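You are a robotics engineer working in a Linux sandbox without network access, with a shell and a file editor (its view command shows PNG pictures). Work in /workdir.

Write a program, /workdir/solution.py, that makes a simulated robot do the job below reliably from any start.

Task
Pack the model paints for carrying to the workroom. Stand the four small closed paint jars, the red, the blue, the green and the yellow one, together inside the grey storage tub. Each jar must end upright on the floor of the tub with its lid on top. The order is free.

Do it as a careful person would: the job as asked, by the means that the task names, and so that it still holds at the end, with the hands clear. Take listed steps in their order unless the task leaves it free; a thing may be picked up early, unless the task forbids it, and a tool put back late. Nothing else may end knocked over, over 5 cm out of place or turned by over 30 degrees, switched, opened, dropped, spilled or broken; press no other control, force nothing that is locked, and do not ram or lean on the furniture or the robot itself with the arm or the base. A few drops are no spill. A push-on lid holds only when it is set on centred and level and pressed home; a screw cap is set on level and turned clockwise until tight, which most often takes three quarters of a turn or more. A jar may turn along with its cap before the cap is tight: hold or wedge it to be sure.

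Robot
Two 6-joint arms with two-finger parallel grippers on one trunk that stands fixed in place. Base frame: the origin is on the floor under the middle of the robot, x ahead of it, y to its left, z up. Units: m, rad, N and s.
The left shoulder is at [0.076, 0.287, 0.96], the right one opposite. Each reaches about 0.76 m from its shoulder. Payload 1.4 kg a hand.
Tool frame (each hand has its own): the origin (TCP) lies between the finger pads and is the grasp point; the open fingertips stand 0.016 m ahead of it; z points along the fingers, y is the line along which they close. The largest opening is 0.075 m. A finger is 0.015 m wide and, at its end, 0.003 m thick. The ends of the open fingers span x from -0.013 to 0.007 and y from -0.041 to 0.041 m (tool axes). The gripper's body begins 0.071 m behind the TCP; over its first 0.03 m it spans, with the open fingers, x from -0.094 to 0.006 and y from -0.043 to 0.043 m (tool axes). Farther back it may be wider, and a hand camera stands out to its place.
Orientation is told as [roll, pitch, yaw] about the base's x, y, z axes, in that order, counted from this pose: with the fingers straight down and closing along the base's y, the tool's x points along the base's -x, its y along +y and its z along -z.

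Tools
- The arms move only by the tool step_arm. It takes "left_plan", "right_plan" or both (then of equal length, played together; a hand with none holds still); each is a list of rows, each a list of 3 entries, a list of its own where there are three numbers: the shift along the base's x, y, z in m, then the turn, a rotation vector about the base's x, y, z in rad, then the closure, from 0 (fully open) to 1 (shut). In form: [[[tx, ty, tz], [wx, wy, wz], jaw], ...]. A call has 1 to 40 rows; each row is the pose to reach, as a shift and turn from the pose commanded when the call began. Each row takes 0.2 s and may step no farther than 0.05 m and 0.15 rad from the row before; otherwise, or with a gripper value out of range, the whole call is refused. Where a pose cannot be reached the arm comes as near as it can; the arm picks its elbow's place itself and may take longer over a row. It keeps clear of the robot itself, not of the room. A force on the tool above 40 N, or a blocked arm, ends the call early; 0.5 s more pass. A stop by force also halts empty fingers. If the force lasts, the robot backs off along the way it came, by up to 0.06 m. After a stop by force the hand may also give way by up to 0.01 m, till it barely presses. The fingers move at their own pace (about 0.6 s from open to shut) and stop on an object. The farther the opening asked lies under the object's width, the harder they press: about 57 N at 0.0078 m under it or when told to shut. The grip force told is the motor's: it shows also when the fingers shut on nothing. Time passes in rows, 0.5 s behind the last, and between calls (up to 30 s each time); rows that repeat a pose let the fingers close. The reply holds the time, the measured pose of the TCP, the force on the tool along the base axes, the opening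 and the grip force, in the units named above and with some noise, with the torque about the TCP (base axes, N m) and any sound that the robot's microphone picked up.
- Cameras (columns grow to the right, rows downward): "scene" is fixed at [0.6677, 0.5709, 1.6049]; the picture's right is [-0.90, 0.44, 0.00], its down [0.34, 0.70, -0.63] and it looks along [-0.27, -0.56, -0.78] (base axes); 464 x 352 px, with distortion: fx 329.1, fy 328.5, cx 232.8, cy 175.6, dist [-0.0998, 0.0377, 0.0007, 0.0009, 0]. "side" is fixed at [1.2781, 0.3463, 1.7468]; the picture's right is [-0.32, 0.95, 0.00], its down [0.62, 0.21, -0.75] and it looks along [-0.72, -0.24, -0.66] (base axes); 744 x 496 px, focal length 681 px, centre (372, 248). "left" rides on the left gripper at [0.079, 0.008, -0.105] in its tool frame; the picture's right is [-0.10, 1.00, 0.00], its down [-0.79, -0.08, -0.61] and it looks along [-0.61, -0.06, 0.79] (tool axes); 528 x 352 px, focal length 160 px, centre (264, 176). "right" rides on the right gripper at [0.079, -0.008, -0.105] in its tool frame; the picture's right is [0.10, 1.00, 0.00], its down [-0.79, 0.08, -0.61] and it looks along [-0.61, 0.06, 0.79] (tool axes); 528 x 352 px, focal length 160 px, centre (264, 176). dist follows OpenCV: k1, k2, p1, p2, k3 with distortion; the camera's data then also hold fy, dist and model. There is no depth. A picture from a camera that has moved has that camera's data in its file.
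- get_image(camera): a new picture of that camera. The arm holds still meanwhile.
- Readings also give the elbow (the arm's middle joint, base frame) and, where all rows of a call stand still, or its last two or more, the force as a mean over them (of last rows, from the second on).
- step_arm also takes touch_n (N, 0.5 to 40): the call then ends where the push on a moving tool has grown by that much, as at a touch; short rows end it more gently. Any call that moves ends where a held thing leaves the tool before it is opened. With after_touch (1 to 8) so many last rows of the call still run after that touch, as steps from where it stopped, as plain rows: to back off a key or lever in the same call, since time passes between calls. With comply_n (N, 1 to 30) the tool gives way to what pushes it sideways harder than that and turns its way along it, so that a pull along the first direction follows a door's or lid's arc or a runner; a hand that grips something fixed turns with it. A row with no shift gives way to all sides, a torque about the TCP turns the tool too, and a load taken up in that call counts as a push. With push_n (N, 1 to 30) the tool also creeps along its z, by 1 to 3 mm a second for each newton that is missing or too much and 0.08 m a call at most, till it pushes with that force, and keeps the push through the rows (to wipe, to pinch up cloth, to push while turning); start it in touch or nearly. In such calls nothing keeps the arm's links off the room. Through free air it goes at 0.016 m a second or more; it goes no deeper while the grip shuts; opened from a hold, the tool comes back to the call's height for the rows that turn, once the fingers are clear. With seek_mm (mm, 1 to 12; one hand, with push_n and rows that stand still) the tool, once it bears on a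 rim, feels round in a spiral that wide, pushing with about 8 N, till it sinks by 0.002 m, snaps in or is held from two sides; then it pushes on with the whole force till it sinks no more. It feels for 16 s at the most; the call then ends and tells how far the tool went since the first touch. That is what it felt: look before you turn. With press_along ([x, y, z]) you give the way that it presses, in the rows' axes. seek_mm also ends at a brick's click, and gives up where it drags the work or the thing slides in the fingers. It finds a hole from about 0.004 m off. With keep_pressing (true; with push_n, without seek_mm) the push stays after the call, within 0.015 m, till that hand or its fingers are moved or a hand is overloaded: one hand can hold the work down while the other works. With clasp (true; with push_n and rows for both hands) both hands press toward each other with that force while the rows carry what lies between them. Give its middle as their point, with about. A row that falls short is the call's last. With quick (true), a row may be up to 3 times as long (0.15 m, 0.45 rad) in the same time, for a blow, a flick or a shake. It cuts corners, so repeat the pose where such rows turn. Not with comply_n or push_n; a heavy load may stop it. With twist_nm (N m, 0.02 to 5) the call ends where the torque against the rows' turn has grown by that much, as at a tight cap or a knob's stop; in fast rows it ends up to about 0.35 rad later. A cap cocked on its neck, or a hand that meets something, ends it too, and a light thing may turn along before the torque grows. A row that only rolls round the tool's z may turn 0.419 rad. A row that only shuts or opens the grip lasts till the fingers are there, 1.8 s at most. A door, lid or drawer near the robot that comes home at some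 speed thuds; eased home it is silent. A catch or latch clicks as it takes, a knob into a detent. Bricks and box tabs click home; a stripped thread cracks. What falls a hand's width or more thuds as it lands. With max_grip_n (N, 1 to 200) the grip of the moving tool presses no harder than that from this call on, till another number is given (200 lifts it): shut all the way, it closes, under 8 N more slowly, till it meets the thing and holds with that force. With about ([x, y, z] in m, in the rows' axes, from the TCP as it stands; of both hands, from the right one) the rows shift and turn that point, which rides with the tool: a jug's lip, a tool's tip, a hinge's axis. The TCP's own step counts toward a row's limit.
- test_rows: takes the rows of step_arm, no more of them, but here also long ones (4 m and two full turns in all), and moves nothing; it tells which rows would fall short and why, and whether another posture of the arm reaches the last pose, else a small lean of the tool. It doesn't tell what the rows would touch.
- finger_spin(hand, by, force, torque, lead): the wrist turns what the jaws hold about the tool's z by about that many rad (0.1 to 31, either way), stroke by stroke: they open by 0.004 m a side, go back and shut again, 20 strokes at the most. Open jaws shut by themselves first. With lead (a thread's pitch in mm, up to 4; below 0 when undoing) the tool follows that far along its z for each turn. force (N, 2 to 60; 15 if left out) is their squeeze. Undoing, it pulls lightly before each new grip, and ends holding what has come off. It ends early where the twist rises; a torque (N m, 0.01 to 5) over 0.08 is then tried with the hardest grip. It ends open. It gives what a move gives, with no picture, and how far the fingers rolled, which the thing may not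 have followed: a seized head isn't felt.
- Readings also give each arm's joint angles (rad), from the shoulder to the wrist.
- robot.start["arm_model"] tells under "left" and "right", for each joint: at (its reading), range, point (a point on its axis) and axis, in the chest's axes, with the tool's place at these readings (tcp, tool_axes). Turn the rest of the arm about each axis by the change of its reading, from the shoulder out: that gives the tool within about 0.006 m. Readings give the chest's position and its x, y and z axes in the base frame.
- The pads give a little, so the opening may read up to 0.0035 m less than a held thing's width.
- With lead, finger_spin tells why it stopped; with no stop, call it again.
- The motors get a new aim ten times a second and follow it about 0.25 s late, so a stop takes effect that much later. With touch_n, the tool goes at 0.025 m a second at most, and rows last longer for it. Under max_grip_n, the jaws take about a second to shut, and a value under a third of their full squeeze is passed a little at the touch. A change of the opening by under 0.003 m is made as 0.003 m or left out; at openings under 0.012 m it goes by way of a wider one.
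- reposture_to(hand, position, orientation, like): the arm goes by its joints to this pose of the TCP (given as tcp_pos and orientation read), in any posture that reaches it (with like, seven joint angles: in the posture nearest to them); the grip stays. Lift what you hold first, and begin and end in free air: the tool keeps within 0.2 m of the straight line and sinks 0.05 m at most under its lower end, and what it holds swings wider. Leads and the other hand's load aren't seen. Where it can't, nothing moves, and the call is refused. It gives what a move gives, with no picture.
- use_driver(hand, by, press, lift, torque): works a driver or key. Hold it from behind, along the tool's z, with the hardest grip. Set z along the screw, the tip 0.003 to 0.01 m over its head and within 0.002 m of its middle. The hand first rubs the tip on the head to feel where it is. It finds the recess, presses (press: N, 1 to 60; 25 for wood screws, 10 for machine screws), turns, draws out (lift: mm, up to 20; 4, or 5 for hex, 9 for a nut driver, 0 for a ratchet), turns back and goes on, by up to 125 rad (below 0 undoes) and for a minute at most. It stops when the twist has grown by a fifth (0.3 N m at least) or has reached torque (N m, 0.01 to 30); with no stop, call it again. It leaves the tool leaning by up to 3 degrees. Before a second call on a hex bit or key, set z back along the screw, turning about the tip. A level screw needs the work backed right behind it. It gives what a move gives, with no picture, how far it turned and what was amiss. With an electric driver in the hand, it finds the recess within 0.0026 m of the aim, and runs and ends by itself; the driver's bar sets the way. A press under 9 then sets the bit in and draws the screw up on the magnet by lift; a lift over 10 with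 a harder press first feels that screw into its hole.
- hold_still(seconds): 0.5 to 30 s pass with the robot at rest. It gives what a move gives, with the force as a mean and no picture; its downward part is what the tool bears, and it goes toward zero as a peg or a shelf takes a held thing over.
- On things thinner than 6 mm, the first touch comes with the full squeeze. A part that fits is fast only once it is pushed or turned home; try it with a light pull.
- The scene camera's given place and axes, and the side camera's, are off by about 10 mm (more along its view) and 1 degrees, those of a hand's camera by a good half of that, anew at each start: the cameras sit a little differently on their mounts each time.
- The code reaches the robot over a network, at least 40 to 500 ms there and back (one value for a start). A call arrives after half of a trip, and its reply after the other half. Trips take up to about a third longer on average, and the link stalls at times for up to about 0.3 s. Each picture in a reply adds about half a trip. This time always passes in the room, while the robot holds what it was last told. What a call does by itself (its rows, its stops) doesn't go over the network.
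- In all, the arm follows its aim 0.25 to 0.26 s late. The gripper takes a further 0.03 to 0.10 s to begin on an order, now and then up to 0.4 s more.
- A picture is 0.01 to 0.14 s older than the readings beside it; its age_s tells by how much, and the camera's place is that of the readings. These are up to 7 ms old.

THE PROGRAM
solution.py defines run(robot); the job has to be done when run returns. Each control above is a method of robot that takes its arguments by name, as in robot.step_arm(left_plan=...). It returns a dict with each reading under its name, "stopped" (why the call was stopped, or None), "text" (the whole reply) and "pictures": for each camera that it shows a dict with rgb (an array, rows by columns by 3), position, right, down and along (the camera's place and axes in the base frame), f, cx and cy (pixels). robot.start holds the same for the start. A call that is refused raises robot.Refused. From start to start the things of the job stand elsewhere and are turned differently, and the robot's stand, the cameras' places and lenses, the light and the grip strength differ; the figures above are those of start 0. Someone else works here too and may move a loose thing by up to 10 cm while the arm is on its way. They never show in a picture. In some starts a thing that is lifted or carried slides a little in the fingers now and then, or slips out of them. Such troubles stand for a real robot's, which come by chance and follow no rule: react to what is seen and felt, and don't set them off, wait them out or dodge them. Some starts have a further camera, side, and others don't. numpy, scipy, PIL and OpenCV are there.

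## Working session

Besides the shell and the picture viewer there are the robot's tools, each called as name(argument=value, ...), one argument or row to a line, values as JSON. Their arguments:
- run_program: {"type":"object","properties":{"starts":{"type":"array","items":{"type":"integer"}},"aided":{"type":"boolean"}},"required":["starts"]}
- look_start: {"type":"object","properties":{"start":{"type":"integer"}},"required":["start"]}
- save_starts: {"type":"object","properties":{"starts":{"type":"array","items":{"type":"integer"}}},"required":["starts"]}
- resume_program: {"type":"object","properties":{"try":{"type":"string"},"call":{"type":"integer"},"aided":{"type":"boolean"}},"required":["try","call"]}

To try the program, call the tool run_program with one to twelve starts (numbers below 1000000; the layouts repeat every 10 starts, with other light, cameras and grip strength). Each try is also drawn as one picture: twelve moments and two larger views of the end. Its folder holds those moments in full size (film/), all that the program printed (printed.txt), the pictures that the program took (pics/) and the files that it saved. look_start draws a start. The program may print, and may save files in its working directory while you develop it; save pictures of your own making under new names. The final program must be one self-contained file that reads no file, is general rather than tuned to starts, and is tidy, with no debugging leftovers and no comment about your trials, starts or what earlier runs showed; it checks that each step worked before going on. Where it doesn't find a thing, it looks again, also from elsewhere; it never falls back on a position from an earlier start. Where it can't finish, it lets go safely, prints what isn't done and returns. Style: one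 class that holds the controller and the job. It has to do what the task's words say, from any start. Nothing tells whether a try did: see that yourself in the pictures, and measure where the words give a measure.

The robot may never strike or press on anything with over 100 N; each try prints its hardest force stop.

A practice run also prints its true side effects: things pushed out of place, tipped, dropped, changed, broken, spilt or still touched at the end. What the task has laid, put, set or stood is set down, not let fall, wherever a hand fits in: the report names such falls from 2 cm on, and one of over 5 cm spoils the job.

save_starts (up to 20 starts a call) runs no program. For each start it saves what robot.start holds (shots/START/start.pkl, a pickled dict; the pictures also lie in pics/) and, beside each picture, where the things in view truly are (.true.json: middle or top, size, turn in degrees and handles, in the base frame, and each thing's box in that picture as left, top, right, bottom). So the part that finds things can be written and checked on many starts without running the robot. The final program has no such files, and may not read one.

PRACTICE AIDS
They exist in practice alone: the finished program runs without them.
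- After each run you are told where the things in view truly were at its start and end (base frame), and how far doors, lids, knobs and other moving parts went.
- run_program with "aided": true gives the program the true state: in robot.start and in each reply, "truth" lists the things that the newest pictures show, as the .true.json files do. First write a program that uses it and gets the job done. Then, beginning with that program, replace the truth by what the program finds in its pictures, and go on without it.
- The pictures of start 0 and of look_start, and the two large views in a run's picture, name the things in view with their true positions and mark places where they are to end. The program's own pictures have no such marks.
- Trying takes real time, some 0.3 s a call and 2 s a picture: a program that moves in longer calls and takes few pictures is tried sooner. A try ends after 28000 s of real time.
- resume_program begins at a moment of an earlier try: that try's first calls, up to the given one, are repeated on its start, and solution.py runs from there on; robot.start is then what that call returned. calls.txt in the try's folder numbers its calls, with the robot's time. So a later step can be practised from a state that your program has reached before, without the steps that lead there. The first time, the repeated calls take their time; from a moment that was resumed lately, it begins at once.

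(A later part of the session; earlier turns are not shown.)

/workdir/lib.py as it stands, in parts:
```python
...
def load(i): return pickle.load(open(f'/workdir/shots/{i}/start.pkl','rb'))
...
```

```bash
cd /workdir && cat src/*.py > solution.py && cp solution.py final_v6.py && python3 - <<'EOF'
import ast,re
s=open('solution.py').read();t=ast.parse(s)
print(len(s.split('\n')),max(map(len,s.split('\n'))))
names=[n.name for n in ast.walk(t) if isinstance(n,ast.FunctionDef)]
print('unused funcs',[n for n in names if len(re.findall(r'\b'+n+r'\b',s))<2])
consts=[n.targets[0].id for n in t.body if isinstance(n,ast.Assign)]
print('unused consts',[n for n in consts if len(re.findall(r'\b'+n+r'\b',s))<2])
for f in ast.walk(t):
    if isinstance(f,ast.FunctionDef):
        st={n.id for n in ast.walk(f) if isinstance(n,ast.Name) and isinstance(n.ctx,ast.Store)}|{a.arg for a in f.args.args}
        ld={n.id for n in ast.walk(f) if isinstance(n,ast.Name) and isinstance(n.ctx,ast.Load)}
        if st-ld-{'_','self'}: print(f.name,st-ld)
print([type(n).__name__+':'+getattr(n,'name','') for n in t.body if not isinstance(n,ast.Assign)])
print(re.findall(r'.*(?:open\(|truth|pickle|print\(|sleep).*',s))
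EOF
```

```text
1242 120
unused funcs ['__init__']
unused consts []
['Expr:', 'ImportFrom:', 'Import:', 'Import:', 'ImportFrom:', 'ImportFrom:', 'ClassDef:PaintPacker', 'FunctionDef:run']
['            print("The tub was not found.")', '                print("The robot refused a move:", refusal)', '            print("Not done: these jars were not seen upright in the tub:", ", ".join(self.undone()))', '            print("Done: all four jars stand upright in the tub.")']
```

run_program(
  starts=[141420,173201,223602,244943,264574,282845,316226,331667],
)

```text
start 141420: the program ran to its end; ended at 207 s after 139 calls; force stops 0; side effects: none; picture: runs/017_start141420/film.png
truly, at the start (base frame, m): paint pot middle [0.403, -0.238, 0.78], turned -171.0 degrees; tub top [0.497, 0.007, 0.76], turned -11.0 degrees; paint pot middle [0.527, -0.233, 0.78], turned 68.0 degrees; paint pot middle [0.455, 0.176, 0.78], turned -91.0 degrees; paint pot middle [0.465, 0.38, 0.78], turned 46.0 degrees; storage tub middle [0.497, 0.007, 0.811], turned -11.0 degrees
truly, at the end (base frame, m): paint pot middle [0.539, -0.012, 0.784], turned 177.0 degrees; tub top [0.497, 0.007, 0.76], turned -11.0 degrees; paint pot middle [0.452, -0.048, 0.784], turned -177.0 degrees; paint pot middle [0.495, 0.078, 0.784], turned 103.0 degrees; paint pot middle [0.399, 0.044, 0.784], turned 28.0 degrees; storage tub middle [0.497, 0.007, 0.811], turned -11.0 degrees
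truly, parts that move: calculator zero key slides from 0 (shut) to 2 (open) mm: -0 at the start, -0 to -0 on the way, -0 at the end; calculator point key slides from 0 (shut) to 2 (open) mm: -0 at the start, -0 to -0 on the way, -0 at the end; calculator one key slides from 0 (shut) to 2 (open) mm: -0 at the start, -0 to -0 on the way, -0 at the end; calculator equals key slides from 0 (shut) to 2 (open) mm: -0 at the start, -0 to -0 on the way, -0 at the end; calculator plus key slides from 0 (shut) to 2 (open) mm: -0 at the start, -0 to -0 on the way, -0 at the end; calculator minus key slides from 0 (shut) to 2 (open) mm: -0 at the start, -0 to -0 on the way, -0 at the end; calculator three key slides from 0 (shut) to 2 (open) mm: -0 at the start, -0 to -0 on the way, -0 at the end; calculator two key slides from 0 (shut) to 2 (open) mm: -0 at the start, -0 to -0 on the way, -0 at the end
Done: all four jars stand upright in the tub.

start 173201: the program ran to its end; ended at 189 s after 138 calls; force stops 0; side effects: none; picture: runs/017_start173201/film.png
truly, at the start (base frame, m): paint pot middle [0.521, -0.285, 0.78], turned 73.0 degrees; tub top [0.426, -0.022, 0.76], turned -10.0 degrees; paint pot middle [0.419, -0.286, 0.78], turned 122.0 degrees; paint pot middle [0.55, 0.305, 0.78], turned 57.0 degrees; paint pot middle [0.379, 0.28, 0.78], turned -86.0 degrees; storage tub middle [0.426, -0.022, 0.811], turned -10.0 degrees; computer power button middle [0.642, -0.524, 0.891], slid to -0.0 (shut 0.0, open 0.002)
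truly, at the end (base frame, m): paint pot middle [0.484, -0.104, 0.784], turned -179.0 degrees; tub top [0.426, -0.022, 0.76], turned -10.0 degrees; paint pot middle [0.349, -0.061, 0.784], turned 174.0 degrees; paint pot middle [0.433, -0.006, 0.784], turned 32.0 degrees; paint pot middle [0.329, 0.026, 0.784], turned -99.0 degrees; computer power button middle [0.642, -0.524, 0.891], slid to -0.0 (shut 0.0, open 0.002); desk lamp middle [0.655, -0.4, 1.041], turned 90.0 degrees; storage tub middle [0.426, -0.022, 0.811], turned -10.0 degrees; usb stick middle [0.64, -0.21, 0.76], turned 160.0 degrees; model lorry middle [0.67, 0.25, 0.776], turned 110.0 degrees; desk lamp switch middle [0.692, -0.37, 0.783], turned to -0.0 degrees (shut 0.0, open 40.0)
truly, parts that move: computer power button slides from 0 (shut) to 2 (open) mm: -0 at the start, -0 to -0 on the way, -0 at the end; desk lamp switch turns from 0 (shut) to 40 (open) degrees: -0 at the start, -0 to -0 on the way, -0 at the end; desk lamp arm turns from -15 (shut) to 35 (open) degrees: 0.1 at the start, 0.1 to 0.1 on the way, 0.1 at the end; calculator plus key slides from 0 (shut) to 2 (open) mm: -0 at the start, -0 to -0 on the way, -0 at the end; calculator equals key slides from 0 (shut) to 2 (open) mm: -0 at the start, -0 to -0 on the way, -0 at the end; calculator minus key slides from 0 (shut) to 2 (open) mm: -0 at the start, -0 to -0 on the way, -0 at the end; calculator zero key slides from 0 (shut) to 2 (open) mm: -0 at the start, -0 to -0 on the way, -0 at the end; calculator point key slides from 0 (shut) to 2 (open) mm: -0 at the start, -0 to -0 on the way, -0 at the end
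Done: all four jars stand upright in the tub.

start 223602: the program ran to its end; ended at 239 s after 182 calls; force stops 0; side effects: none; picture: runs/017_start223602/film.png
truly, at the start (base frame, m): paint pot middle [0.453, -0.402, 0.78], turned -66.0 degrees; tub top [0.549, 0.032, 0.76], turned 172.0 degrees; paint pot middle [0.623, -0.353, 0.78], turned -145.0 degrees; paint pot middle [0.521, 0.275, 0.78], turned -7.0 degrees; paint pot middle [0.558, 0.397, 0.78], turned 91.0 degrees; storage tub middle [0.549, 0.032, 0.811], turned 172.0 degrees
truly, at the end (base frame, m): paint pot middle [0.507, -0.026, 0.784], turned 42.0 degrees; tub top [0.549, 0.032, 0.76], turned 172.0 degrees; paint pot middle [0.591, 0.019, 0.784], turned -136.0 degrees; paint pot middle [0.546, 0.098, 0.784], turned 165.0 degrees; paint pot middle [0.446, 0.047, 0.784], turned -5.0 degrees
truly, parts that move: calculator zero key slides from 0 (shut) to 2 (open) mm: -0 at the start, -0 to -0 on the way, -0 at the end; calculator point key slides from 0 (shut) to 2 (open) mm: -0 at the start, -0 to -0 on the way, -0 at the end; calculator one key slides from 0 (shut) to 2 (open) mm: -0 at the start, -0 to -0 on the way, -0 at the end; calculator equals key slides from 0 (shut) to 2 (open) mm: -0 at the start, -0 to -0 on the way, -0 at the end; calculator two key slides from 0 (shut) to 2 (open) mm: -0 at the start, -0 to -0 on the way, -0 at the end; calculator plus key slides from 0 (shut) to 2 (open) mm: -0 at the start, -0 to -0 on the way, -0 at the end; calculator three key slides from 0 (shut) to 2 (open) mm: -0 at the start, -0 to -0 on the way, -0 at the end; calculator four key slides from 0 (shut) to 2 (open) mm: -0 at the start, -0 to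 -0 on the way, -0 at the end
Done: all four jars stand upright in the tub.

start 244943: the program ran to its end; ended at 235 s after 157 calls; force stops 0; side effects: none; picture: runs/017_start244943/film.png
truly, at the start (base frame, m): paint pot middle [0.483, -0.383, 0.78], turned -32.0 degrees; tub top [0.514, -0.084, 0.76], turned -95.0 degrees; paint pot middle [0.461, -0.283, 0.78], turned -177.0 degrees; paint pot middle [0.558, 0.17, 0.78], turned 75.0 degrees; paint pot middle [0.369, 0.315, 0.78], turned -86.0 degrees; storage tub middle [0.514, -0.084, 0.811], turned -95.0 degrees
truly, at the end (base frame, m): paint pot middle [0.451, -0.056, 0.784], turned -19.0 degrees; tub top [0.514, -0.084, 0.76], turned -95.0 degrees; paint pot middle [0.462, -0.146, 0.784], turned -78.0 degrees; paint pot middle [0.582, -0.076, 0.784], turned 49.0 degrees; paint pot middle [0.512, 0.021, 0.784], turned -160.0 degrees; storage tub middle [0.514, -0.084, 0.811], turned -95.0 degrees
truly, parts that move: desk lamp switch turns from 0 (shut) to 40 (open) degrees: -0 at the start, -0 to -0 on the way, -0 at the end; calculator plus key slides from 0 (shut) to 2 (open) mm: -0 at the start, -0 to -0 on the way, -0 at the end; calculator equals key slides from 0 (shut) to 2 (open) mm: -0 at the start, -0 to -0 on the way, -0 at the end; calculator point key slides from 0 (shut) to 2 (open) mm: -0 at the start, -0 to -0 on the way, -0 at the end; calculator zero key slides from 0 (shut) to 2 (open) mm: -0 at the start, -0 to -0 on the way, -0 at the end; calculator minus key slides from 0 (shut) to 2 (open) mm: -0 at the start, -0 to -0 on the way, -0 at the end; calculator three key slides from 0 (shut) to 2 (open) mm: -0 at the start, -0 to -0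 on the way, -0 at the end; calculator two key slides from 0 (shut) to 2 (open) mm: -0 at the start, -0 to -0 on the way, -0 at the end
Done: all four jars stand upright in the tub.

start 264574: the program ran to its end; ended at 286 s after 182 calls; force stops 0; side effects: none; picture: runs/017_start264574/film.png
truly, at the start (base frame, m): paint pot middle [0.436, -0.206, 0.78], turned -173.0 degrees; tub top [0.58, 0.0, 0.76], turned 90.0 degrees; paint pot middle [0.586, -0.182, 0.78], turned -179.0 degrees; paint pot middle [0.592, 0.363, 0.78], turned 118.0 degrees; paint pot middle [0.5, 0.183, 0.78], turned 170.0 degrees; storage tub middle [0.58, 0.0, 0.811], turned 90.0 degrees
truly, at the end (base frame, m): paint pot middle [0.591, 0.079, 0.784], turned -152.0 degrees; tub top [0.58, 0.0, 0.76], turned 90.0 degrees; paint pot middle [0.551, 0.011, 0.784], turned -154.0 degrees; paint pot middle [0.648, -0.012, 0.784], turned 74.0 degrees; paint pot middle [0.584, -0.055, 0.784], turned 180.0 degrees
truly, parts that move: calculator zero key slides from 0 (shut) to 2 (open) mm: -0 at the start, -0 to -0 on the way, -0 at the end; calculator point key slides from 0 (shut) to 2 (open) mm: -0 at the start, -0 to -0 on the way, -0 at the end; calculator one key slides from 0 (shut) to 2 (open) mm: -0 at the start, -0 to -0 on the way, -0 at the end; calculator equals key slides from 0 (shut) to 2 (open) mm: -0 at the start, -0 to -0 on the way, -0 at the end; calculator two key slides from 0 (shut) to 2 (open) mm: -0 at the start, -0 to -0 on the way, -0 at the end; calculator four key slides from 0 (shut) to 2 (open) mm: -0 at the start, -0 to -0 on the way, -0 at the end; calculator three key slides from 0 (shut) to 2 (open) mm: -0 at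 the start, -0 to -0 on the way, -0 at the end; calculator five key slides from 0 (shut) to 2 (open) mm: -0 at the start, -0 to -0 on the way, -0 at the end
Done: all four jars stand upright in the tub.

start 282845: the program ran to its end; ended at 213 s after 153 calls; force stops 0; side effects: none; picture: runs/017_start282845/film.png
truly, at the start (base frame, m): paint pot middle [0.449, -0.231, 0.78], turned 85.0 degrees; tub top [0.472, -0.003, 0.76], turned -5.0 degrees; paint pot middle [0.595, -0.254, 0.78], turned -142.0 degrees; paint pot middle [0.515, 0.362, 0.78], turned -157.0 degrees; paint pot middle [0.537, 0.217, 0.78], turned 92.0 degrees; storage tub middle [0.472, -0.003, 0.811], turned -5.0 degrees
truly, at the end (base frame, m): paint pot middle [0.418, -0.063, 0.784], turned -145.0 degrees; tub top [0.472, -0.003, 0.76], turned -5.0 degrees; paint pot middle [0.507, -0.023, 0.784], turned -144.0 degrees; paint pot middle [0.367, 0.023, 0.784], turned 142.0 degrees; paint pot middle [0.446, 0.063, 0.784], turned -55.0 degrees; storage tub middle [0.472, -0.003, 0.811], turned -5.0 degrees
truly, parts that move: desk lamp arm turns from -15 (shut) to 35 (open) degrees: 0.1 at the start, 0.1 to 0.1 on the way, 0.1 at the end; calculator plus key slides from 0 (shut) to 2 (open) mm: -0 at the start, -0 to -0 on the way, -0 at the end; calculator minus key slides from 0 (shut) to 2 (open) mm: -0 at the start, -0 to -0 on the way, -0 at the end; calculator equals key slides from 0 (shut) to 2 (open) mm: -0 at the start, -0 to -0 on the way, -0 at the end; desk lamp switch turns from 0 (shut) to 40 (open) degrees: -0 at the start, -0 to -0 on the way, -0 at the end; calculator point key slides from 0 (shut) to 2 (open) mm: -0 at the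 start, -0 to -0 on the way, -0 at the end; calculator zero key slides from 0 (shut) to 2 (open) mm: -0 at the start, -0 to -0 on the way, -0 at the end; calculator three key slides from 0 (shut) to 2 (open) mm: -0 at the start, -0 to -0 on the way, -0 at the end
Done: all four jars stand upright in the tub.

start 316226: the program ran to its end; ended at 278 s after 159 calls; force stops 0; side effects: none; picture: runs/017_start316226/film.png
truly, at the start (base frame, m): paint pot middle [0.439, -0.262, 0.78], turned 38.0 degrees; tub top [0.421, 0.018, 0.76], turned -175.0 degrees; paint pot middle [0.508, -0.289, 0.78], turned 146.0 degrees; paint pot middle [0.551, 0.203, 0.78], turned -64.0 degrees; paint pot middle [0.449, 0.173, 0.78], turned -88.0 degrees; storage tub middle [0.421, 0.018, 0.811], turned -175.0 degrees; usb stick middle [0.64, -0.26, 0.76], turned 160.0 degrees; desk lamp arm middle [0.646, -0.134, 1.292], turned to 0.1 degrees (shut -15.0, open 35.0)
truly, at the end (base frame, m): paint pot middle [0.378, -0.051, 0.784], turned 115.0 degrees; tub top [0.421, 0.018, 0.76], turned -175.0 degrees; paint pot middle [0.45, 0.009, 0.784], turned 155.0 degrees; paint pot middle [0.314, 0.039, 0.784], turned -139.0 degrees; paint pot middle [0.398, 0.078, 0.784], turned 77.0 degrees; desk lamp middle [0.655, -0.45, 1.041], turned 90.0 degrees; usb stick middle [0.64, -0.26, 0.76], turned 160.0 degrees; storage tub middle [0.421, 0.018, 0.811], turned -175.0 degrees; desk lamp arm middle [0.646, -0.134, 1.292], turned to 0.1 degrees (shut -15.0, open 35.0); desk lamp switch middle [0.692, -0.42, 0.783], turned to -0.0 degrees (shut 0.0, open 40.0); model lorry middle [0.67, 0.2, 0.776], turned 110.0 degrees
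truly, parts that move: desk lamp arm turns from -15 (shut) to 35 (open) degrees: 0.1 at the start, 0.1 to 0.1 on the way, 0.1 at the end; desk lamp switch turns from 0 (shut) to 40 (open) degrees: -0 at the start, -0 to -0 on the way, -0 at the end; calculator plus key slides from 0 (shut) to 2 (open) mm: -0 at the start, -0 to -0 on the way, -0 at the end; calculator minus key slides from 0 (shut) to 2 (open) mm: -0 at the start, -0 to -0 on the way, -0 at the end; number pad nine key slides from 0 (shut) to 2 (open) mm: -0 at the start, -0 to -0 on the way, -0 at the end; number pad six key slides from 0 (shut) to 2 (open) mm: -0 at the start, -0 to -0 on the way, -0 at the end; calculator equals key slides from 0 (shut) to 2 (open) mm: -0 at the start, -0 to -0 on the way, -0 at the end; calculator point key slides from 0 (shut) to 2 (open) mm: -0 at the start, -0 to -0 on the way, -0 at the end
Done: all four jars stand upright in the tub.

start 331667: the program ran to its end; ended at 427 s after 228 calls; force stops 0; side effects: none; picture: runs/017_start331667/film.png
truly, at the start (base frame, m): paint pot middle [0.559, -0.297, 0.78], turned 78.0 degrees; tub top [0.429, 0.026, 0.76], turned -89.0 degrees; paint pot middle [0.513, -0.195, 0.78], turned -142.0 degrees; paint pot middle [0.562, 0.227, 0.78], turned -147.0 degrees; paint pot middle [0.499, 0.351, 0.78], turned 172.0 degrees; storage tub middle [0.429, 0.026, 0.811], turned -89.0 degrees; computer power button middle [0.642, -0.575, 0.891], slid to -0.0 (shut 0.0, open 0.002); desk lamp middle [0.655, -0.45, 1.041], turned 90.0 degrees; model lorry middle [0.67, 0.2, 0.776], turned 110.0 degrees
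truly, at the end (base frame, m): paint pot middle [0.431, 0.047, 0.784], turned 169.0 degrees; tub top [0.429, 0.026, 0.76], turned -89.0 degrees; paint pot middle [0.451, -0.076, 0.784], turned -12.0 degrees; paint pot middle [0.395, 0.13, 0.784], turned 45.0 degrees; paint pot middle [0.375, -0.082, 0.784], turned -178.0 degrees; computer power button middle [0.642, -0.575, 0.891], slid to -0.0 (shut 0.0, open 0.002); storage tub middle [0.429, 0.026, 0.811], turned -89.0 degrees; desk lamp middle [0.655, -0.45, 1.041], turned 90.0 degrees; usb stick middle [0.64, -0.26, 0.76], turned 160.0 degrees; model lorry middle [0.67, 0.2, 0.776], turned 110.0 degrees; desk lamp switch middle [0.692, -0.42, 0.783], turned to -0.0 degrees (shut 0.0, open 40.0); desk lamp arm middle [0.646, -0.134, 1.292], turned to 0.1 degrees (shut -15.0, open 35.0)
truly, parts that move: computer power button slides from 0 (shut) to 2 (open) mm: -0 at the start, -0 to -0 on the way, -0 at the end; desk lamp switch turns from 0 (shut) to 40 (open) degrees: -0 at the start, -0 to -0 on the way, -0 at the end; desk lamp arm turns from -15 (shut) to 35 (open) degrees: 0.1 at the start, 0.1 to 0.1 on the way, 0.1 at the end; calculator zero key slides from 0 (shut) to 2 (open) mm: -0 at the start, -0 to -0 on the way, -0 at the end; calculator point key slides from 0 (shut) to 2 (open) mm: -0 at the start, -0 to -0 on the way, -0 at the end; calculator one key slides from 0 (shut) to 2 (open) mm: -0 at the start, -0 to -0 on the way, -0 at the end; calculator equals key slides from 0 (shut) to 2 (open) mm: -0 at the start, -0 to -0 on the way, -0 at the end; calculator two key slides from 0 (shut) to 2 (open) mm: -0 at the start, -0 to -0 on the way, -0 at the end
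Done: all four jars stand upright in the tub.
```

run_program(
  starts=[360558,374169,412312,435894,458256,479587,538518,556779],
)

```text
start 360558: the program ran to its end; ended at 215 s after 145 calls; force stops 0; side effects: none; picture: runs/018_start360558/film.png
truly, at the start (base frame, m): paint pot middle [0.414, -0.396, 0.78], turned 18.0 degrees; tub top [0.478, -0.034, 0.76], turned -14.0 degrees; paint pot middle [0.546, -0.359, 0.78], turned 66.0 degrees; paint pot middle [0.435, 0.219, 0.78], turned 172.0 degrees; paint pot middle [0.466, 0.163, 0.78], turned -93.0 degrees; storage tub middle [0.478, -0.034, 0.811], turned -14.0 degrees
truly, at the end (base frame, m): paint pot middle [0.412, -0.084, 0.784], turned 104.0 degrees; tub top [0.478, -0.034, 0.76], turned -14.0 degrees; paint pot middle [0.496, -0.053, 0.784], turned 79.0 degrees; paint pot middle [0.449, 0.044, 0.784], turned -29.0 degrees; paint pot middle [0.381, -0.007, 0.784], turned -134.0 degrees; storage tub middle [0.478, -0.034, 0.811], turned -14.0 degrees
truly, parts that move: desk lamp switch turns from 0 (shut) to 40 (open) degrees: -0 at the start, -0 to -0 on the way, -0 at the end; desk lamp arm turns from -15 (shut) to 35 (open) degrees: 0.1 at the start, 0.1 to 0.1 on the way, 0.1 at the end; calculator plus key slides from 0 (shut) to 2 (open) mm: -0 at the start, -0 to -0 on the way, -0 at the end; calculator equals key slides from 0 (shut) to 2 (open) mm: -0 at the start, -0 to -0 on the way, -0 at the end; calculator point key slides from 0 (shut) to 2 (open) mm: -0 at the start, -0 to -0 on the way, -0 at the end; calculator minus key slides from 0 (shut) to 2 (open) mm: -0 at the start, -0 to -0 on the way, -0 at the end; calculator three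 key slides from 0 (shut) to 2 (open) mm: -0 at the start, -0 to -0 on the way, -0 at the end; calculator zero key slides from 0 (shut) to 2 (open) mm: -0 at the start, -0 to -0 on the way, -0 at the end
Done: all four jars stand upright in the tub.

start 374169: the program ran to its end; ended at 266 s after 162 calls; force stops 0; side effects: none; picture: runs/018_start374169/film.png
truly, at the start (base frame, m): paint pot middle [0.511, -0.373, 0.78], turned -3.0 degrees; tub top [0.508, -0.034, 0.76], turned 93.0 degrees; paint pot middle [0.543, -0.261, 0.78], turned -152.0 degrees; paint pot middle [0.572, 0.242, 0.78], turned 66.0 degrees; paint pot middle [0.418, 0.175, 0.78], turned -31.0 degrees; storage tub middle [0.508, -0.034, 0.811], turned 93.0 degrees
truly, at the end (base frame, m): paint pot middle [0.5, -0.138, 0.784], turned 172.0 degrees; tub top [0.508, -0.034, 0.76], turned 93.0 degrees; paint pot middle [0.497, -0.033, 0.784], turned 157.0 degrees; paint pot middle [0.47, 0.07, 0.784], turned -107.0 degrees; paint pot middle [0.557, 0.054, 0.784], turned 146.0 degrees; storage tub middle [0.508, -0.034, 0.811], turned 93.0 degrees
truly, parts that move: desk lamp switch turns from 0 (shut) to 40 (open) degrees: -0 at the start, -0 to -0 on the way, -0 at the end; desk lamp arm turns from -15 (shut) to 35 (open) degrees: 0.1 at the start, 0.1 to 0.1 on the way, 0.1 at the end; calculator plus key slides from 0 (shut) to 2 (open) mm: -0 at the start, -0 to -0 on the way, -0 at the end; calculator equals key slides from 0 (shut) to 2 (open) mm: -0 at the start, -0 to -0 on the way, -0 at the end; calculator minus key slides from 0 (shut) to 2 (open) mm: -0 at the start, -0 to -0 on the way, -0 at the end; calculator point key slides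 from 0 (shut) to 2 (open) mm: -0 at the start, -0 to -0 on the way, -0 at the end; calculator three key slides from 0 (shut) to 2 (open) mm: -0 at the start, -0 to -0 on the way, -0 at the end; calculator zero key slides from 0 (shut) to 2 (open) mm: -0 at the start, -0 to -0 on the way, -0 at the end
Done: all four jars stand upright in the tub.

start 412312: the program ran to its end; ended at 241 s after 146 calls; force stops 0; side effects: none; picture: runs/018_start412312/film.png
truly, at the start (base frame, m): paint pot middle [0.453, -0.402, 0.78], turned -66.0 degrees; tub top [0.549, 0.032, 0.76], turned 172.0 degrees; paint pot middle [0.623, -0.353, 0.78], turned -145.0 degrees; paint pot middle [0.521, 0.275, 0.78], turned -7.0 degrees; paint pot middle [0.558, 0.397, 0.78], turned 91.0 degrees; storage tub middle [0.549, 0.032, 0.811], turned 172.0 degrees
truly, at the end (base frame, m): paint pot middle [0.509, -0.026, 0.784], turned 42.0 degrees; tub top [0.549, 0.032, 0.76], turned 172.0 degrees; paint pot middle [0.587, 0.018, 0.784], turned -138.0 degrees; paint pot middle [0.44, 0.048, 0.784], turned -5.0 degrees; paint pot middle [0.527, 0.1, 0.784], turned -106.0 degrees; storage tub middle [0.549, 0.032, 0.811], turned 172.0 degrees
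truly, parts that move: calculator zero key slides from 0 (shut) to 2 (open) mm: -0 at the start, -0 to -0 on the way, -0 at the end; calculator point key slides from 0 (shut) to 2 (open) mm: -0 at the start, -0 to -0 on the way, -0 at the end; calculator one key slides from 0 (shut) to 2 (open) mm: -0 at the start, -0 to -0 on the way, -0 at the end; calculator equals key slides from 0 (shut) to 2 (open) mm: -0 at the start, -0 to -0 on the way, -0 at the end; calculator two key slides from 0 (shut) to 2 (open) mm: -0 at the start, -0 to -0 on the way, -0 at the end; calculator plus key slides from 0 (shut) to 2 (open) mm: -0 at the start, -0 to -0 on the way, -0 at the end; calculator three key slides from 0 (shut) to 2 (open) mm: -0 at the start, -0 to -0 on the way, -0 at the end; calculator four key slides from 0 (shut) to 2 (open) mm: -0 at the start, -0 to -0 on the way, -0 at the end
Done: all four jars stand upright in the tub.

start 435894: the program ran to its end; ended at 284 s after 173 calls; force stops 0; side effects: none; picture: runs/018_start435894/film.png
truly, at the start (base frame, m): paint pot middle [0.436, -0.206, 0.78], turned -173.0 degrees; tub top [0.58, 0.0, 0.76], turned 90.0 degrees; paint pot middle [0.586, -0.182, 0.78], turned -179.0 degrees; paint pot middle [0.592, 0.363, 0.78], turned 118.0 degrees; paint pot middle [0.5, 0.183, 0.78], turned 170.0 degrees; storage tub middle [0.58, 0.0, 0.811], turned 90.0 degrees
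truly, at the end (base frame, m): paint pot middle [0.59, 0.082, 0.784], turned -111.0 degrees; tub top [0.58, 0.0, 0.76], turned 90.0 degrees; paint pot middle [0.556, 0.006, 0.784], turned -162.0 degrees; paint pot middle [0.624, -0.034, 0.784], turned 66.0 degrees; paint pot middle [0.574, -0.097, 0.784], turned -167.0 degrees
truly, parts that move: calculator zero key slides from 0 (shut) to 2 (open) mm: -0 at the start, -0 to -0 on the way, -0 at the end; calculator point key slides from 0 (shut) to 2 (open) mm: -0 at the start, -0 to -0 on the way, -0 at the end; calculator one key slides from 0 (shut) to 2 (open) mm: -0 at the start, -0 to -0 on the way, -0 at the end; calculator equals key slides from 0 (shut) to 2 (open) mm: -0 at the start, -0 to -0 on the way, -0 at the end; calculator two key slides from 0 (shut) to 2 (open) mm: -0 at the start, -0 to -0 on the way, -0 at the end; calculator four key slides from 0 (shut) to 2 (open) mm: -0 at the start, -0 to -0 on the way, -0 at the end; calculator plus key slides from 0 (shut) to 2 (open) mm: -0 at the start, -0 to -0 on the way, -0 at the end; calculator three key slides from 0 (shut) to 2 (open) mm: -0 at the start, -0 to -0 on the way, -0 at the end
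Done: all four jars stand upright in the tub.

start 458256: the program ran to its end; ended at 266 s after 157 calls; force stops 0; side effects: none; picture: runs/018_start458256/film.png
truly, at the start (base frame, m): paint pot middle [0.439, -0.262, 0.78], turned 38.0 degrees; tub top [0.421, 0.018, 0.76], turned -175.0 degrees; paint pot middle [0.508, -0.289, 0.78], turned 146.0 degrees; paint pot middle [0.551, 0.203, 0.78], turned -64.0 degrees; paint pot middle [0.449, 0.173, 0.78], turned -88.0 degrees; storage tub middle [0.421, 0.018, 0.811], turned -175.0 degrees; desk lamp arm middle [0.646, -0.134, 1.292], turned to 0.1 degrees (shut -15.0, open 35.0); usb stick middle [0.64, -0.26, 0.76], turned 160.0 degrees
truly, at the end (base frame, m): paint pot middle [0.374, -0.049, 0.784], turned 164.0 degrees; tub top [0.421, 0.018, 0.76], turned -175.0 degrees; paint pot middle [0.443, 0.004, 0.784], turned 173.0 degrees; paint pot middle [0.381, 0.081, 0.784], turned 123.0 degrees; paint pot middle [0.507, 0.037, 0.784], turned 5.0 degrees; desk lamp middle [0.655, -0.45, 1.041], turned 90.0 degrees; usb stick middle [0.64, -0.26, 0.76], turned 160.0 degrees; storage tub middle [0.421, 0.018, 0.811], turned -175.0 degrees; desk lamp switch middle [0.692, -0.42, 0.783], turned to -0.0 degrees (shut 0.0, open 40.0); desk lamp arm middle [0.646, -0.134, 1.292], turned to 0.1 degrees (shut -15.0, open 35.0)
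truly, parts that move: desk lamp arm turns from -15 (shut) to 35 (open) degrees: 0.1 at the start, 0.1 to 0.1 on the way, 0.1 at the end; desk lamp switch turns from 0 (shut) to 40 (open) degrees: -0 at the start, -0 to -0 on the way, -0 at the end; calculator plus key slides from 0 (shut) to 2 (open) mm: -0 at the start, -0 to -0 on the way, -0 at the end; calculator minus key slides from 0 (shut) to 2 (open) mm: -0 at the start, -0 to -0 on the way, -0 at the end; calculator equals key slides from 0 (shut) to 2 (open) mm: -0 at the start, -0 to -0 on the way, -0 at the end; calculator point key slides from 0 (shut) to 2 (open) mm: -0 at the start, -0 to -0 on the way, -0 at the end; calculator zero key slides from 0 (shut) to 2 (open) mm: -0 at the start, -0 to -0 on the way, -0 at the end; calculator three key slides from 0 (shut) to 2 (open) mm: -0 at the start, -0 to -0 on the way, -0 at the end
Done: all four jars stand upright in the tub.

start 479587: the program ran to its end; ended at 258 s after 141 calls; force stops 0; side effects: none; picture: runs/018_start479587/film.png
truly, at the start (base frame, m): paint pot middle [0.559, -0.297, 0.78], turned 78.0 degrees; tub top [0.429, 0.026, 0.76], turned -89.0 degrees; paint pot middle [0.513, -0.195, 0.78], turned -142.0 degrees; paint pot middle [0.562, 0.227, 0.78], turned -147.0 degrees; paint pot middle [0.499, 0.351, 0.78], turned 172.0 degrees; storage tub middle [0.429, 0.026, 0.811], turned -89.0 degrees; desk lamp middle [0.655, -0.45, 1.041], turned 90.0 degrees
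truly, at the end (base frame, m): paint pot middle [0.366, -0.044, 0.784], turned 179.0 degrees; tub top [0.429, 0.026, 0.76], turned -89.0 degrees; paint pot middle [0.447, -0.079, 0.784], turned -9.0 degrees; paint pot middle [0.359, 0.098, 0.784], turned 111.0 degrees; paint pot middle [0.45, 0.023, 0.784], turned 69.0 degrees; desk lamp middle [0.655, -0.45, 1.041], turned 90.0 degrees; storage tub middle [0.429, 0.026, 0.811], turned -89.0 degrees; usb stick middle [0.64, -0.26, 0.76], turned 160.0 degrees; desk lamp switch middle [0.692, -0.42, 0.783], turned to -0.0 degrees (shut 0.0, open 40.0); desk lamp arm middle [0.646, -0.134, 1.292], turned to 0.1 degrees (shut -15.0, open 35.0); model lorry middle [0.67, 0.2, 0.776], turned 110.0 degrees
truly, parts that move: desk lamp switch turns from 0 (shut) to 40 (open) degrees: -0 at the start, -0 to -0 on the way, -0 at the end; desk lamp arm turns from -15 (shut) to 35 (open) degrees: 0.1 at the start, 0.1 to 0.1 on the way, 0.1 at the end; calculator zero key slides from 0 (shut) to 2 (open) mm: -0 at the start, -0 to -0 on the way, -0 at the end; calculator point key slides from 0 (shut) to 2 (open) mm: -0 at the start, -0 to -0 on the way, -0 at the end; calculator one key slides from 0 (shut) to 2 (open) mm: -0 at the start, -0 to -0 on the way, -0 at the end; calculator equals key slides from 0 (shut) to 2 (open) mm: -0 at the start, -0 to -0 on the way, -0 at the end; calculator two key slides from 0 (shut) to 2 (open) mm: -0 at the start, -0 to -0 on the way, -0 at the end; calculator four key slides from 0 (shut) to 2 (open) mm: -0 at the start, -0 to -0 on the way, -0 at the end
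Done: all four jars stand upright in the tub.

start 538518: the program ran to its end; ended at 275 s after 148 calls; force stops 0; side effects: none; picture: runs/018_start538518/film.png
truly, at the start (base frame, m): paint pot middle [0.414, -0.396, 0.78], turned 18.0 degrees; tub top [0.478, -0.034, 0.76], turned -14.0 degrees; paint pot middle [0.546, -0.359, 0.78], turned 66.0 degrees; paint pot middle [0.435, 0.219, 0.78], turned 172.0 degrees; paint pot middle [0.466, 0.163, 0.78], turned -93.0 degrees; storage tub middle [0.478, -0.034, 0.811], turned -14.0 degrees
truly, at the end (base frame, m): paint pot middle [0.416, -0.082, 0.784], turned 110.0 degrees; tub top [0.478, -0.033, 0.76], turned -15.0 degrees; paint pot middle [0.497, -0.053, 0.784], turned 77.0 degrees; paint pot middle [0.383, 0.004, 0.784], turned 119.0 degrees; paint pot middle [0.463, 0.039, 0.784], turned 153.0 degrees; storage tub middle [0.478, -0.033, 0.811], turned -15.0 degrees
truly, parts that move: desk lamp switch turns from 0 (shut) to 40 (open) degrees: -0 at the start, -0 to -0 on the way, -0 at the end; calculator plus key slides from 0 (shut) to 2 (open) mm: -0 at the start, -0 to -0 on the way, -0 at the end; calculator equals key slides from 0 (shut) to 2 (open) mm: -0 at the start, -0 to -0 on the way, -0 at the end; calculator point key slides from 0 (shut) to 2 (open) mm: -0 at the start, -0 to -0 on the way, -0 at the end; calculator minus key slides from 0 (shut) to 2 (open) mm: -0 at the start, -0 to -0 on the way, -0 at the end; calculator three key slides from 0 (shut) to 2 (open) mm: -0 at the start, -0 to -0 on the way, -0 at the end; calculator zero key slides from 0 (shut) to 2 (open) mm: -0 at the start, -0 to -0 on the way, -0 at the end; calculator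 one key slides from 0 (shut) to 2 (open) mm: -0 at the start, -0 to -0 on the way, -0 at the end
Done: all four jars stand upright in the tub.

start 556779: the program ran to its end; ended at 264 s after 148 calls; force stops 0; side effects: none; picture: runs/018_start556779/film.png
truly, at the start (base frame, m): paint pot middle [0.511, -0.373, 0.78], turned -3.0 degrees; tub top [0.508, -0.034, 0.76], turned 93.0 degrees; paint pot middle [0.543, -0.261, 0.78], turned -152.0 degrees; paint pot middle [0.572, 0.242, 0.78], turned 66.0 degrees; paint pot middle [0.418, 0.175, 0.78], turned -31.0 degrees; storage tub middle [0.508, -0.034, 0.811], turned 93.0 degrees
truly, at the end (base frame, m): paint pot middle [0.503, -0.14, 0.784], turned 171.0 degrees; tub top [0.508, -0.034, 0.76], turned 93.0 degrees; paint pot middle [0.497, -0.029, 0.784], turned -35.0 degrees; paint pot middle [0.554, -0.091, 0.784], turned 34.0 degrees; paint pot middle [0.505, 0.07, 0.784], turned -174.0 degrees; storage tub middle [0.508, -0.034, 0.811], turned 93.0 degrees; usb stick middle [0.69, -0.31, 0.76], turned 160.0 degrees
truly, parts that move: desk lamp switch turns from 0 (shut) to 40 (open) degrees: -0 at the start, -0 to -0 on the way, -0 at the end; desk lamp arm turns from -15 (shut) to 35 (open) degrees: 0.1 at the start, 0.1 to 0.1 on the way, 0.1 at the end; calculator plus key slides from 0 (shut) to 2 (open) mm: -0 at the start, -0 to -0 on the way, -0 at the end; calculator equals key slides from 0 (shut) to 2 (open) mm: -0 at the start, -0 to -0 on the way, -0 at the end; calculator minus key slides from 0 (shut) to 2 (open) mm: -0 at the start, -0 to -0 on the way, -0 at the end; calculator point key slides from 0 (shut) to 2 (open) mm: -0 at the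 start, -0 to -0 on the way, -0 at the end; calculator three key slides from 0 (shut) to 2 (open) mm: -0 at the start, -0 to -0 on the way, -0 at the end; calculator zero key slides from 0 (shut) to 2 (open) mm: -0 at the start, -0 to -0 on the way, -0 at the end
Done: all four jars stand upright in the tub.
```

```bash
cd /workdir && cat ends.py plain.py; python3 ends.py 017 && cp view/ends.png view/ends17.png && python3 ends.py 018 && cp view/ends.png view/ends18.png; for d in runs/017_* runs/018_*; do echo "$d: $(ls $d/pics | grep 'scene.png' | tr '\n' ' ')"; done; head -20 runs/018_start538518/calls.txt | cut -c1-200; ls runs/018_start538518; grep -il "left the tool\|thud" runs/01[78]_*/*.txt
```

```text
import sys,glob,cv2,numpy as np,json,os
# last close look by a hand camera in each try, enlarged
ims=[]
for d in sorted(glob.glob('runs/%s_*'%sys.argv[1])):
    fs=sorted(glob.glob(d+'/pics/*.png'))
    last=max(i for i,f in enumerate(fs) if 'scene' in f)
    f=[f for f in fs[:last] if 'left' in f or 'right' in f][-1]
    im=cv2.imread(f)[20:260,104:424];im=cv2.resize(im,None,fx=1.25,fy=1.25)
    cv2.putText(im,d[9:],(4,16),0,.6,(0,255,255),2);ims.append(im)
while len(ims)%4: ims.append(ims[0]*0)
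cv2.imwrite('view/ends.png',np.vstack([np.hstack(ims[i:i+4]) for i in range(0,len(ims),4)]))
import sys,glob,cv2,numpy as np,json
# hand-camera pictures of a plain try between two picture numbers
d,a,b=sys.argv[1],int(sys.argv[2]),int(sys.argv[3]);ims=[]
for f in sorted(glob.glob('runs/%s/pics/*.png'%d)):
    n=f.split('/')[-1]
    if a<=int(n[:3])<=b and sys.argv[4] in n:
        im=cv2.resize(cv2.imread(f)[:280,54:474],(264,176),interpolation=cv2.INTER_AREA);p=json.load(open(f[:-3]+'json'))['position']
        cv2.putText(im,'%s %.2f %.2f %.2f'%(n[:3],*p),(4,14),0,.5,(0,255,255),1);ims.append(im)
while len(ims)%6: ims.append(ims[0]*0)
cv2.imwrite('view/z.png',np.vstack([np.hstack(ims[i:i+6]) for i in range(0,len(ims),6)]));print(len(ims))
runs/017_start141420: 000_scene.png 006_scene.png 162_scene.png 
runs/017_start173201: 000_scene.png 006_scene.png 160_scene.png 
runs/017_start223602: 000_scene.png 005_scene.png 207_scene.png 
runs/017_start244943: 000_scene.png 006_scene.png 182_scene.png 
runs/017_start264574: 000_scene.png 006_scene.png 159_scene.png 210_scene.png 
runs/017_start282845: 000_scene.png 006_scene.png 176_scene.png 
runs/017_start316226: 000_scene.png 006_scene.png 187_scene.png 
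runs/017_start331667: 000_scene.png 006_scene.png 040_scene.png 224_scene.png 260_scene.png 
runs/018_start360558: 000_scene.png 006_scene.png 168_scene.png 
runs/018_start374169: 000_scene.png 006_scene.png 109_scene.png 186_scene.png 
runs/018_start412312: 000_scene.png 006_scene.png 171_scene.png 
runs/018_start435894: 000_scene.png 006_scene.png 115_scene.png 199_scene.png 
runs/018_start458256: 000_scene.png 006_scene.png 182_scene.png 
runs/018_start479587: 000_scene.png 006_scene.png 166_scene.png 
runs/018_start538518: 000_scene.png 006_scene.png 172_scene.png 
runs/018_start556779: 000_scene.png 006_scene.png 173_scene.png 
1 2.9 s step_arm
2 3.4 s get_image
3 6.2 s step_arm
4 6.7 s get_image
5 7.8 s get_image
6 8.4 s get_image
7 9.1 s get_image
8 9.7 s get_image
9 36.2 s step_arm
10 36.7 s get_image
11 41.0 s step_arm
12 42.2 s step_arm
13 42.7 s get_image
14 44.4 s step_arm
15 45.6 s step_arm
16 46.8 s step_arm
17 48.0 s step_arm
18 48.4 s get_image
19 50.5 s step_arm
20 51.8 s step_arm
calls.txt
film
film.png
pics
printed.txt
solution.py
```

View /workdir/view/ends17.png

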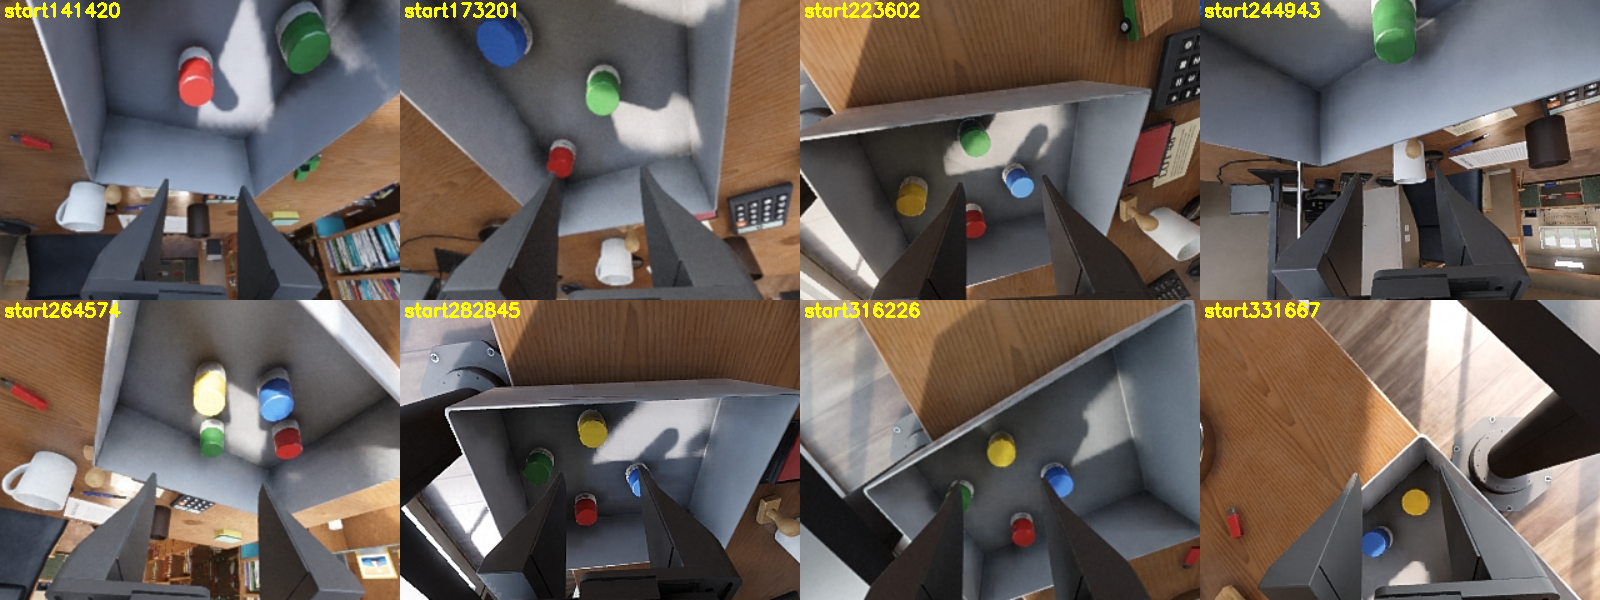

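View /workdir/view/ends18.png

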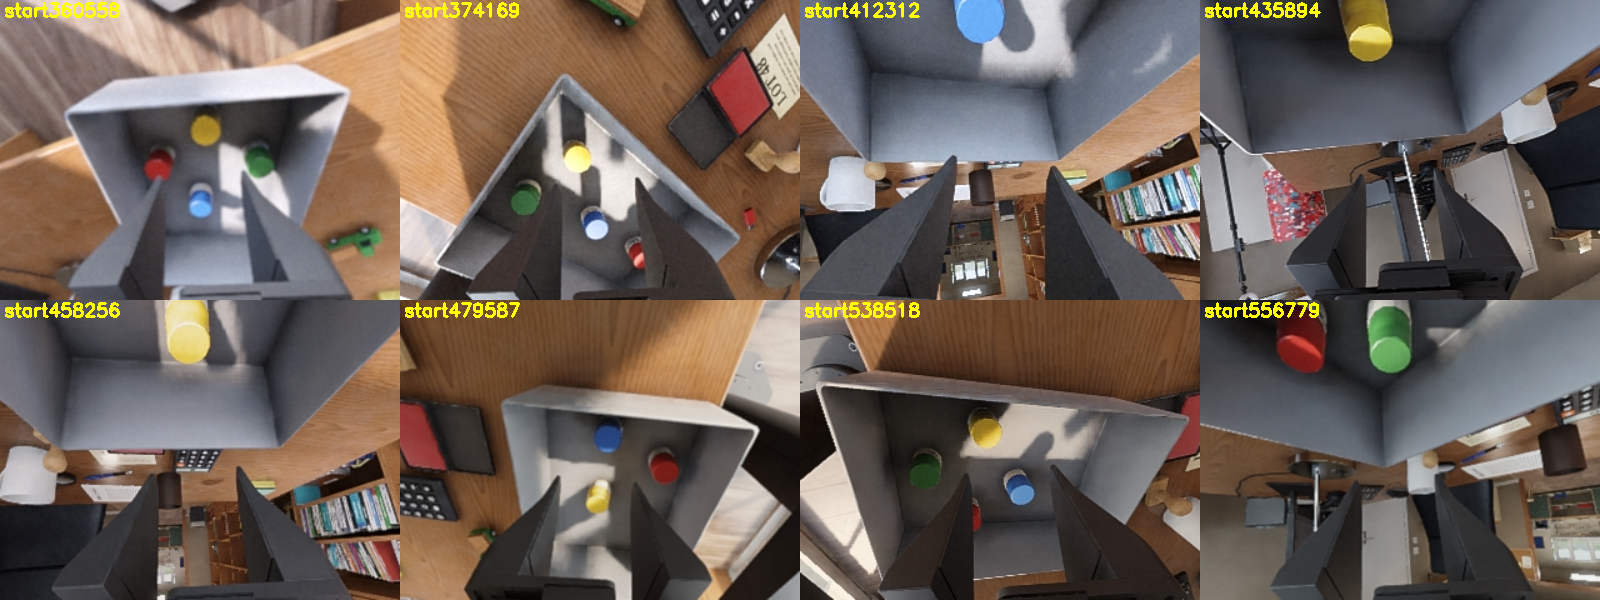

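```bash
cd /workdir && ls runs/018_start538518/film; cat > e41.py <<'EOF'
import glob,cv2,numpy as np,json
def grid(ims,n):
    while len(ims)%n: ims.append(ims[0]*0)
    return np.vstack([np.hstack(ims[i:i+n]) for i in range(0,len(ims),n)])
tubs={0:(.497,.007),1:(.426,-.022),2:(.549,.032),3:(.514,-.084),4:(.58,0),6:(.421,.018),7:(.429,.026),9:(.508,-.034)}
ims=[]
for s in (141420,173201,244943,331667,412312,435894,458256,479587,556779):
    d=glob.glob('runs/01[78]_start%d'%s)[0];fs=sorted(glob.glob(d+'/pics/*.png'))
    last=max(i for i,f in enumerate(fs) if 'scene' in f)
    f=[f for f in fs[:last] if 'left' in f or 'right' in f][-1]
    a=cv2.resize(cv2.imread(f),(360,240))
    J=json.load(open(fs[last][:-3]+'json'));p=np.r_[tubs[s%10],.8]-J['position'];z=p@J['along'];u,v=p@J['right']/z*J['f']+J['cx'],p@J['down']/z*J['f']+J['cy']
    b=cv2.resize(cv2.getRectSubPix(cv2.imread(fs[last]),(110,110),(u,v)),(240,240),interpolation=cv2.INTER_CUBIC)
    im=np.hstack([a,b]);cv2.putText(im,str(s),(4,234),0,.6,(0,255,255),2);ims.append(im)
cv2.imwrite('view/z.png',grid(ims,3))
ims=[]
for s,k in ((264574,159),(331667,40),(331667,224),(374169,109),(435894,115)):
    d=glob.glob('runs/01[78]_start%d'%s)[0];fs=[f for f in sorted(glob.glob(d+'/pics/*.png')) if 'left' in f or 'right' in f]
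    n=lambda f:int(f.split('/')[-1][:3])
    before=[f for f in fs if n(f)<k][-2:];hand='left' if 'left' in before[-1] else 'right'
    after=[f for f in fs if n(f)>k and hand in f][:3]
    for f in before+after:
        im=cv2.resize(cv2.imread(f),(330,220));cv2.putText(im,'%d %s z%.2f'%(s,f.split('/')[-1][:-4],json.load(open(f[:-3]+'json'))['position'][2]),(4,14),0,.5,(0,255,255),1);ims.append(im)
cv2.imwrite('view/z1.png',grid(ims,5))
EOF
python3 e41.py
```

```text
00_0s.png
01_36s.png
02_48s.png
03_67s.png
04_84s.png
05_108s.png
06_123s.png
07_153s.png
08_183s.png
09_220s.png
10_247s.png
11_275s.png
```

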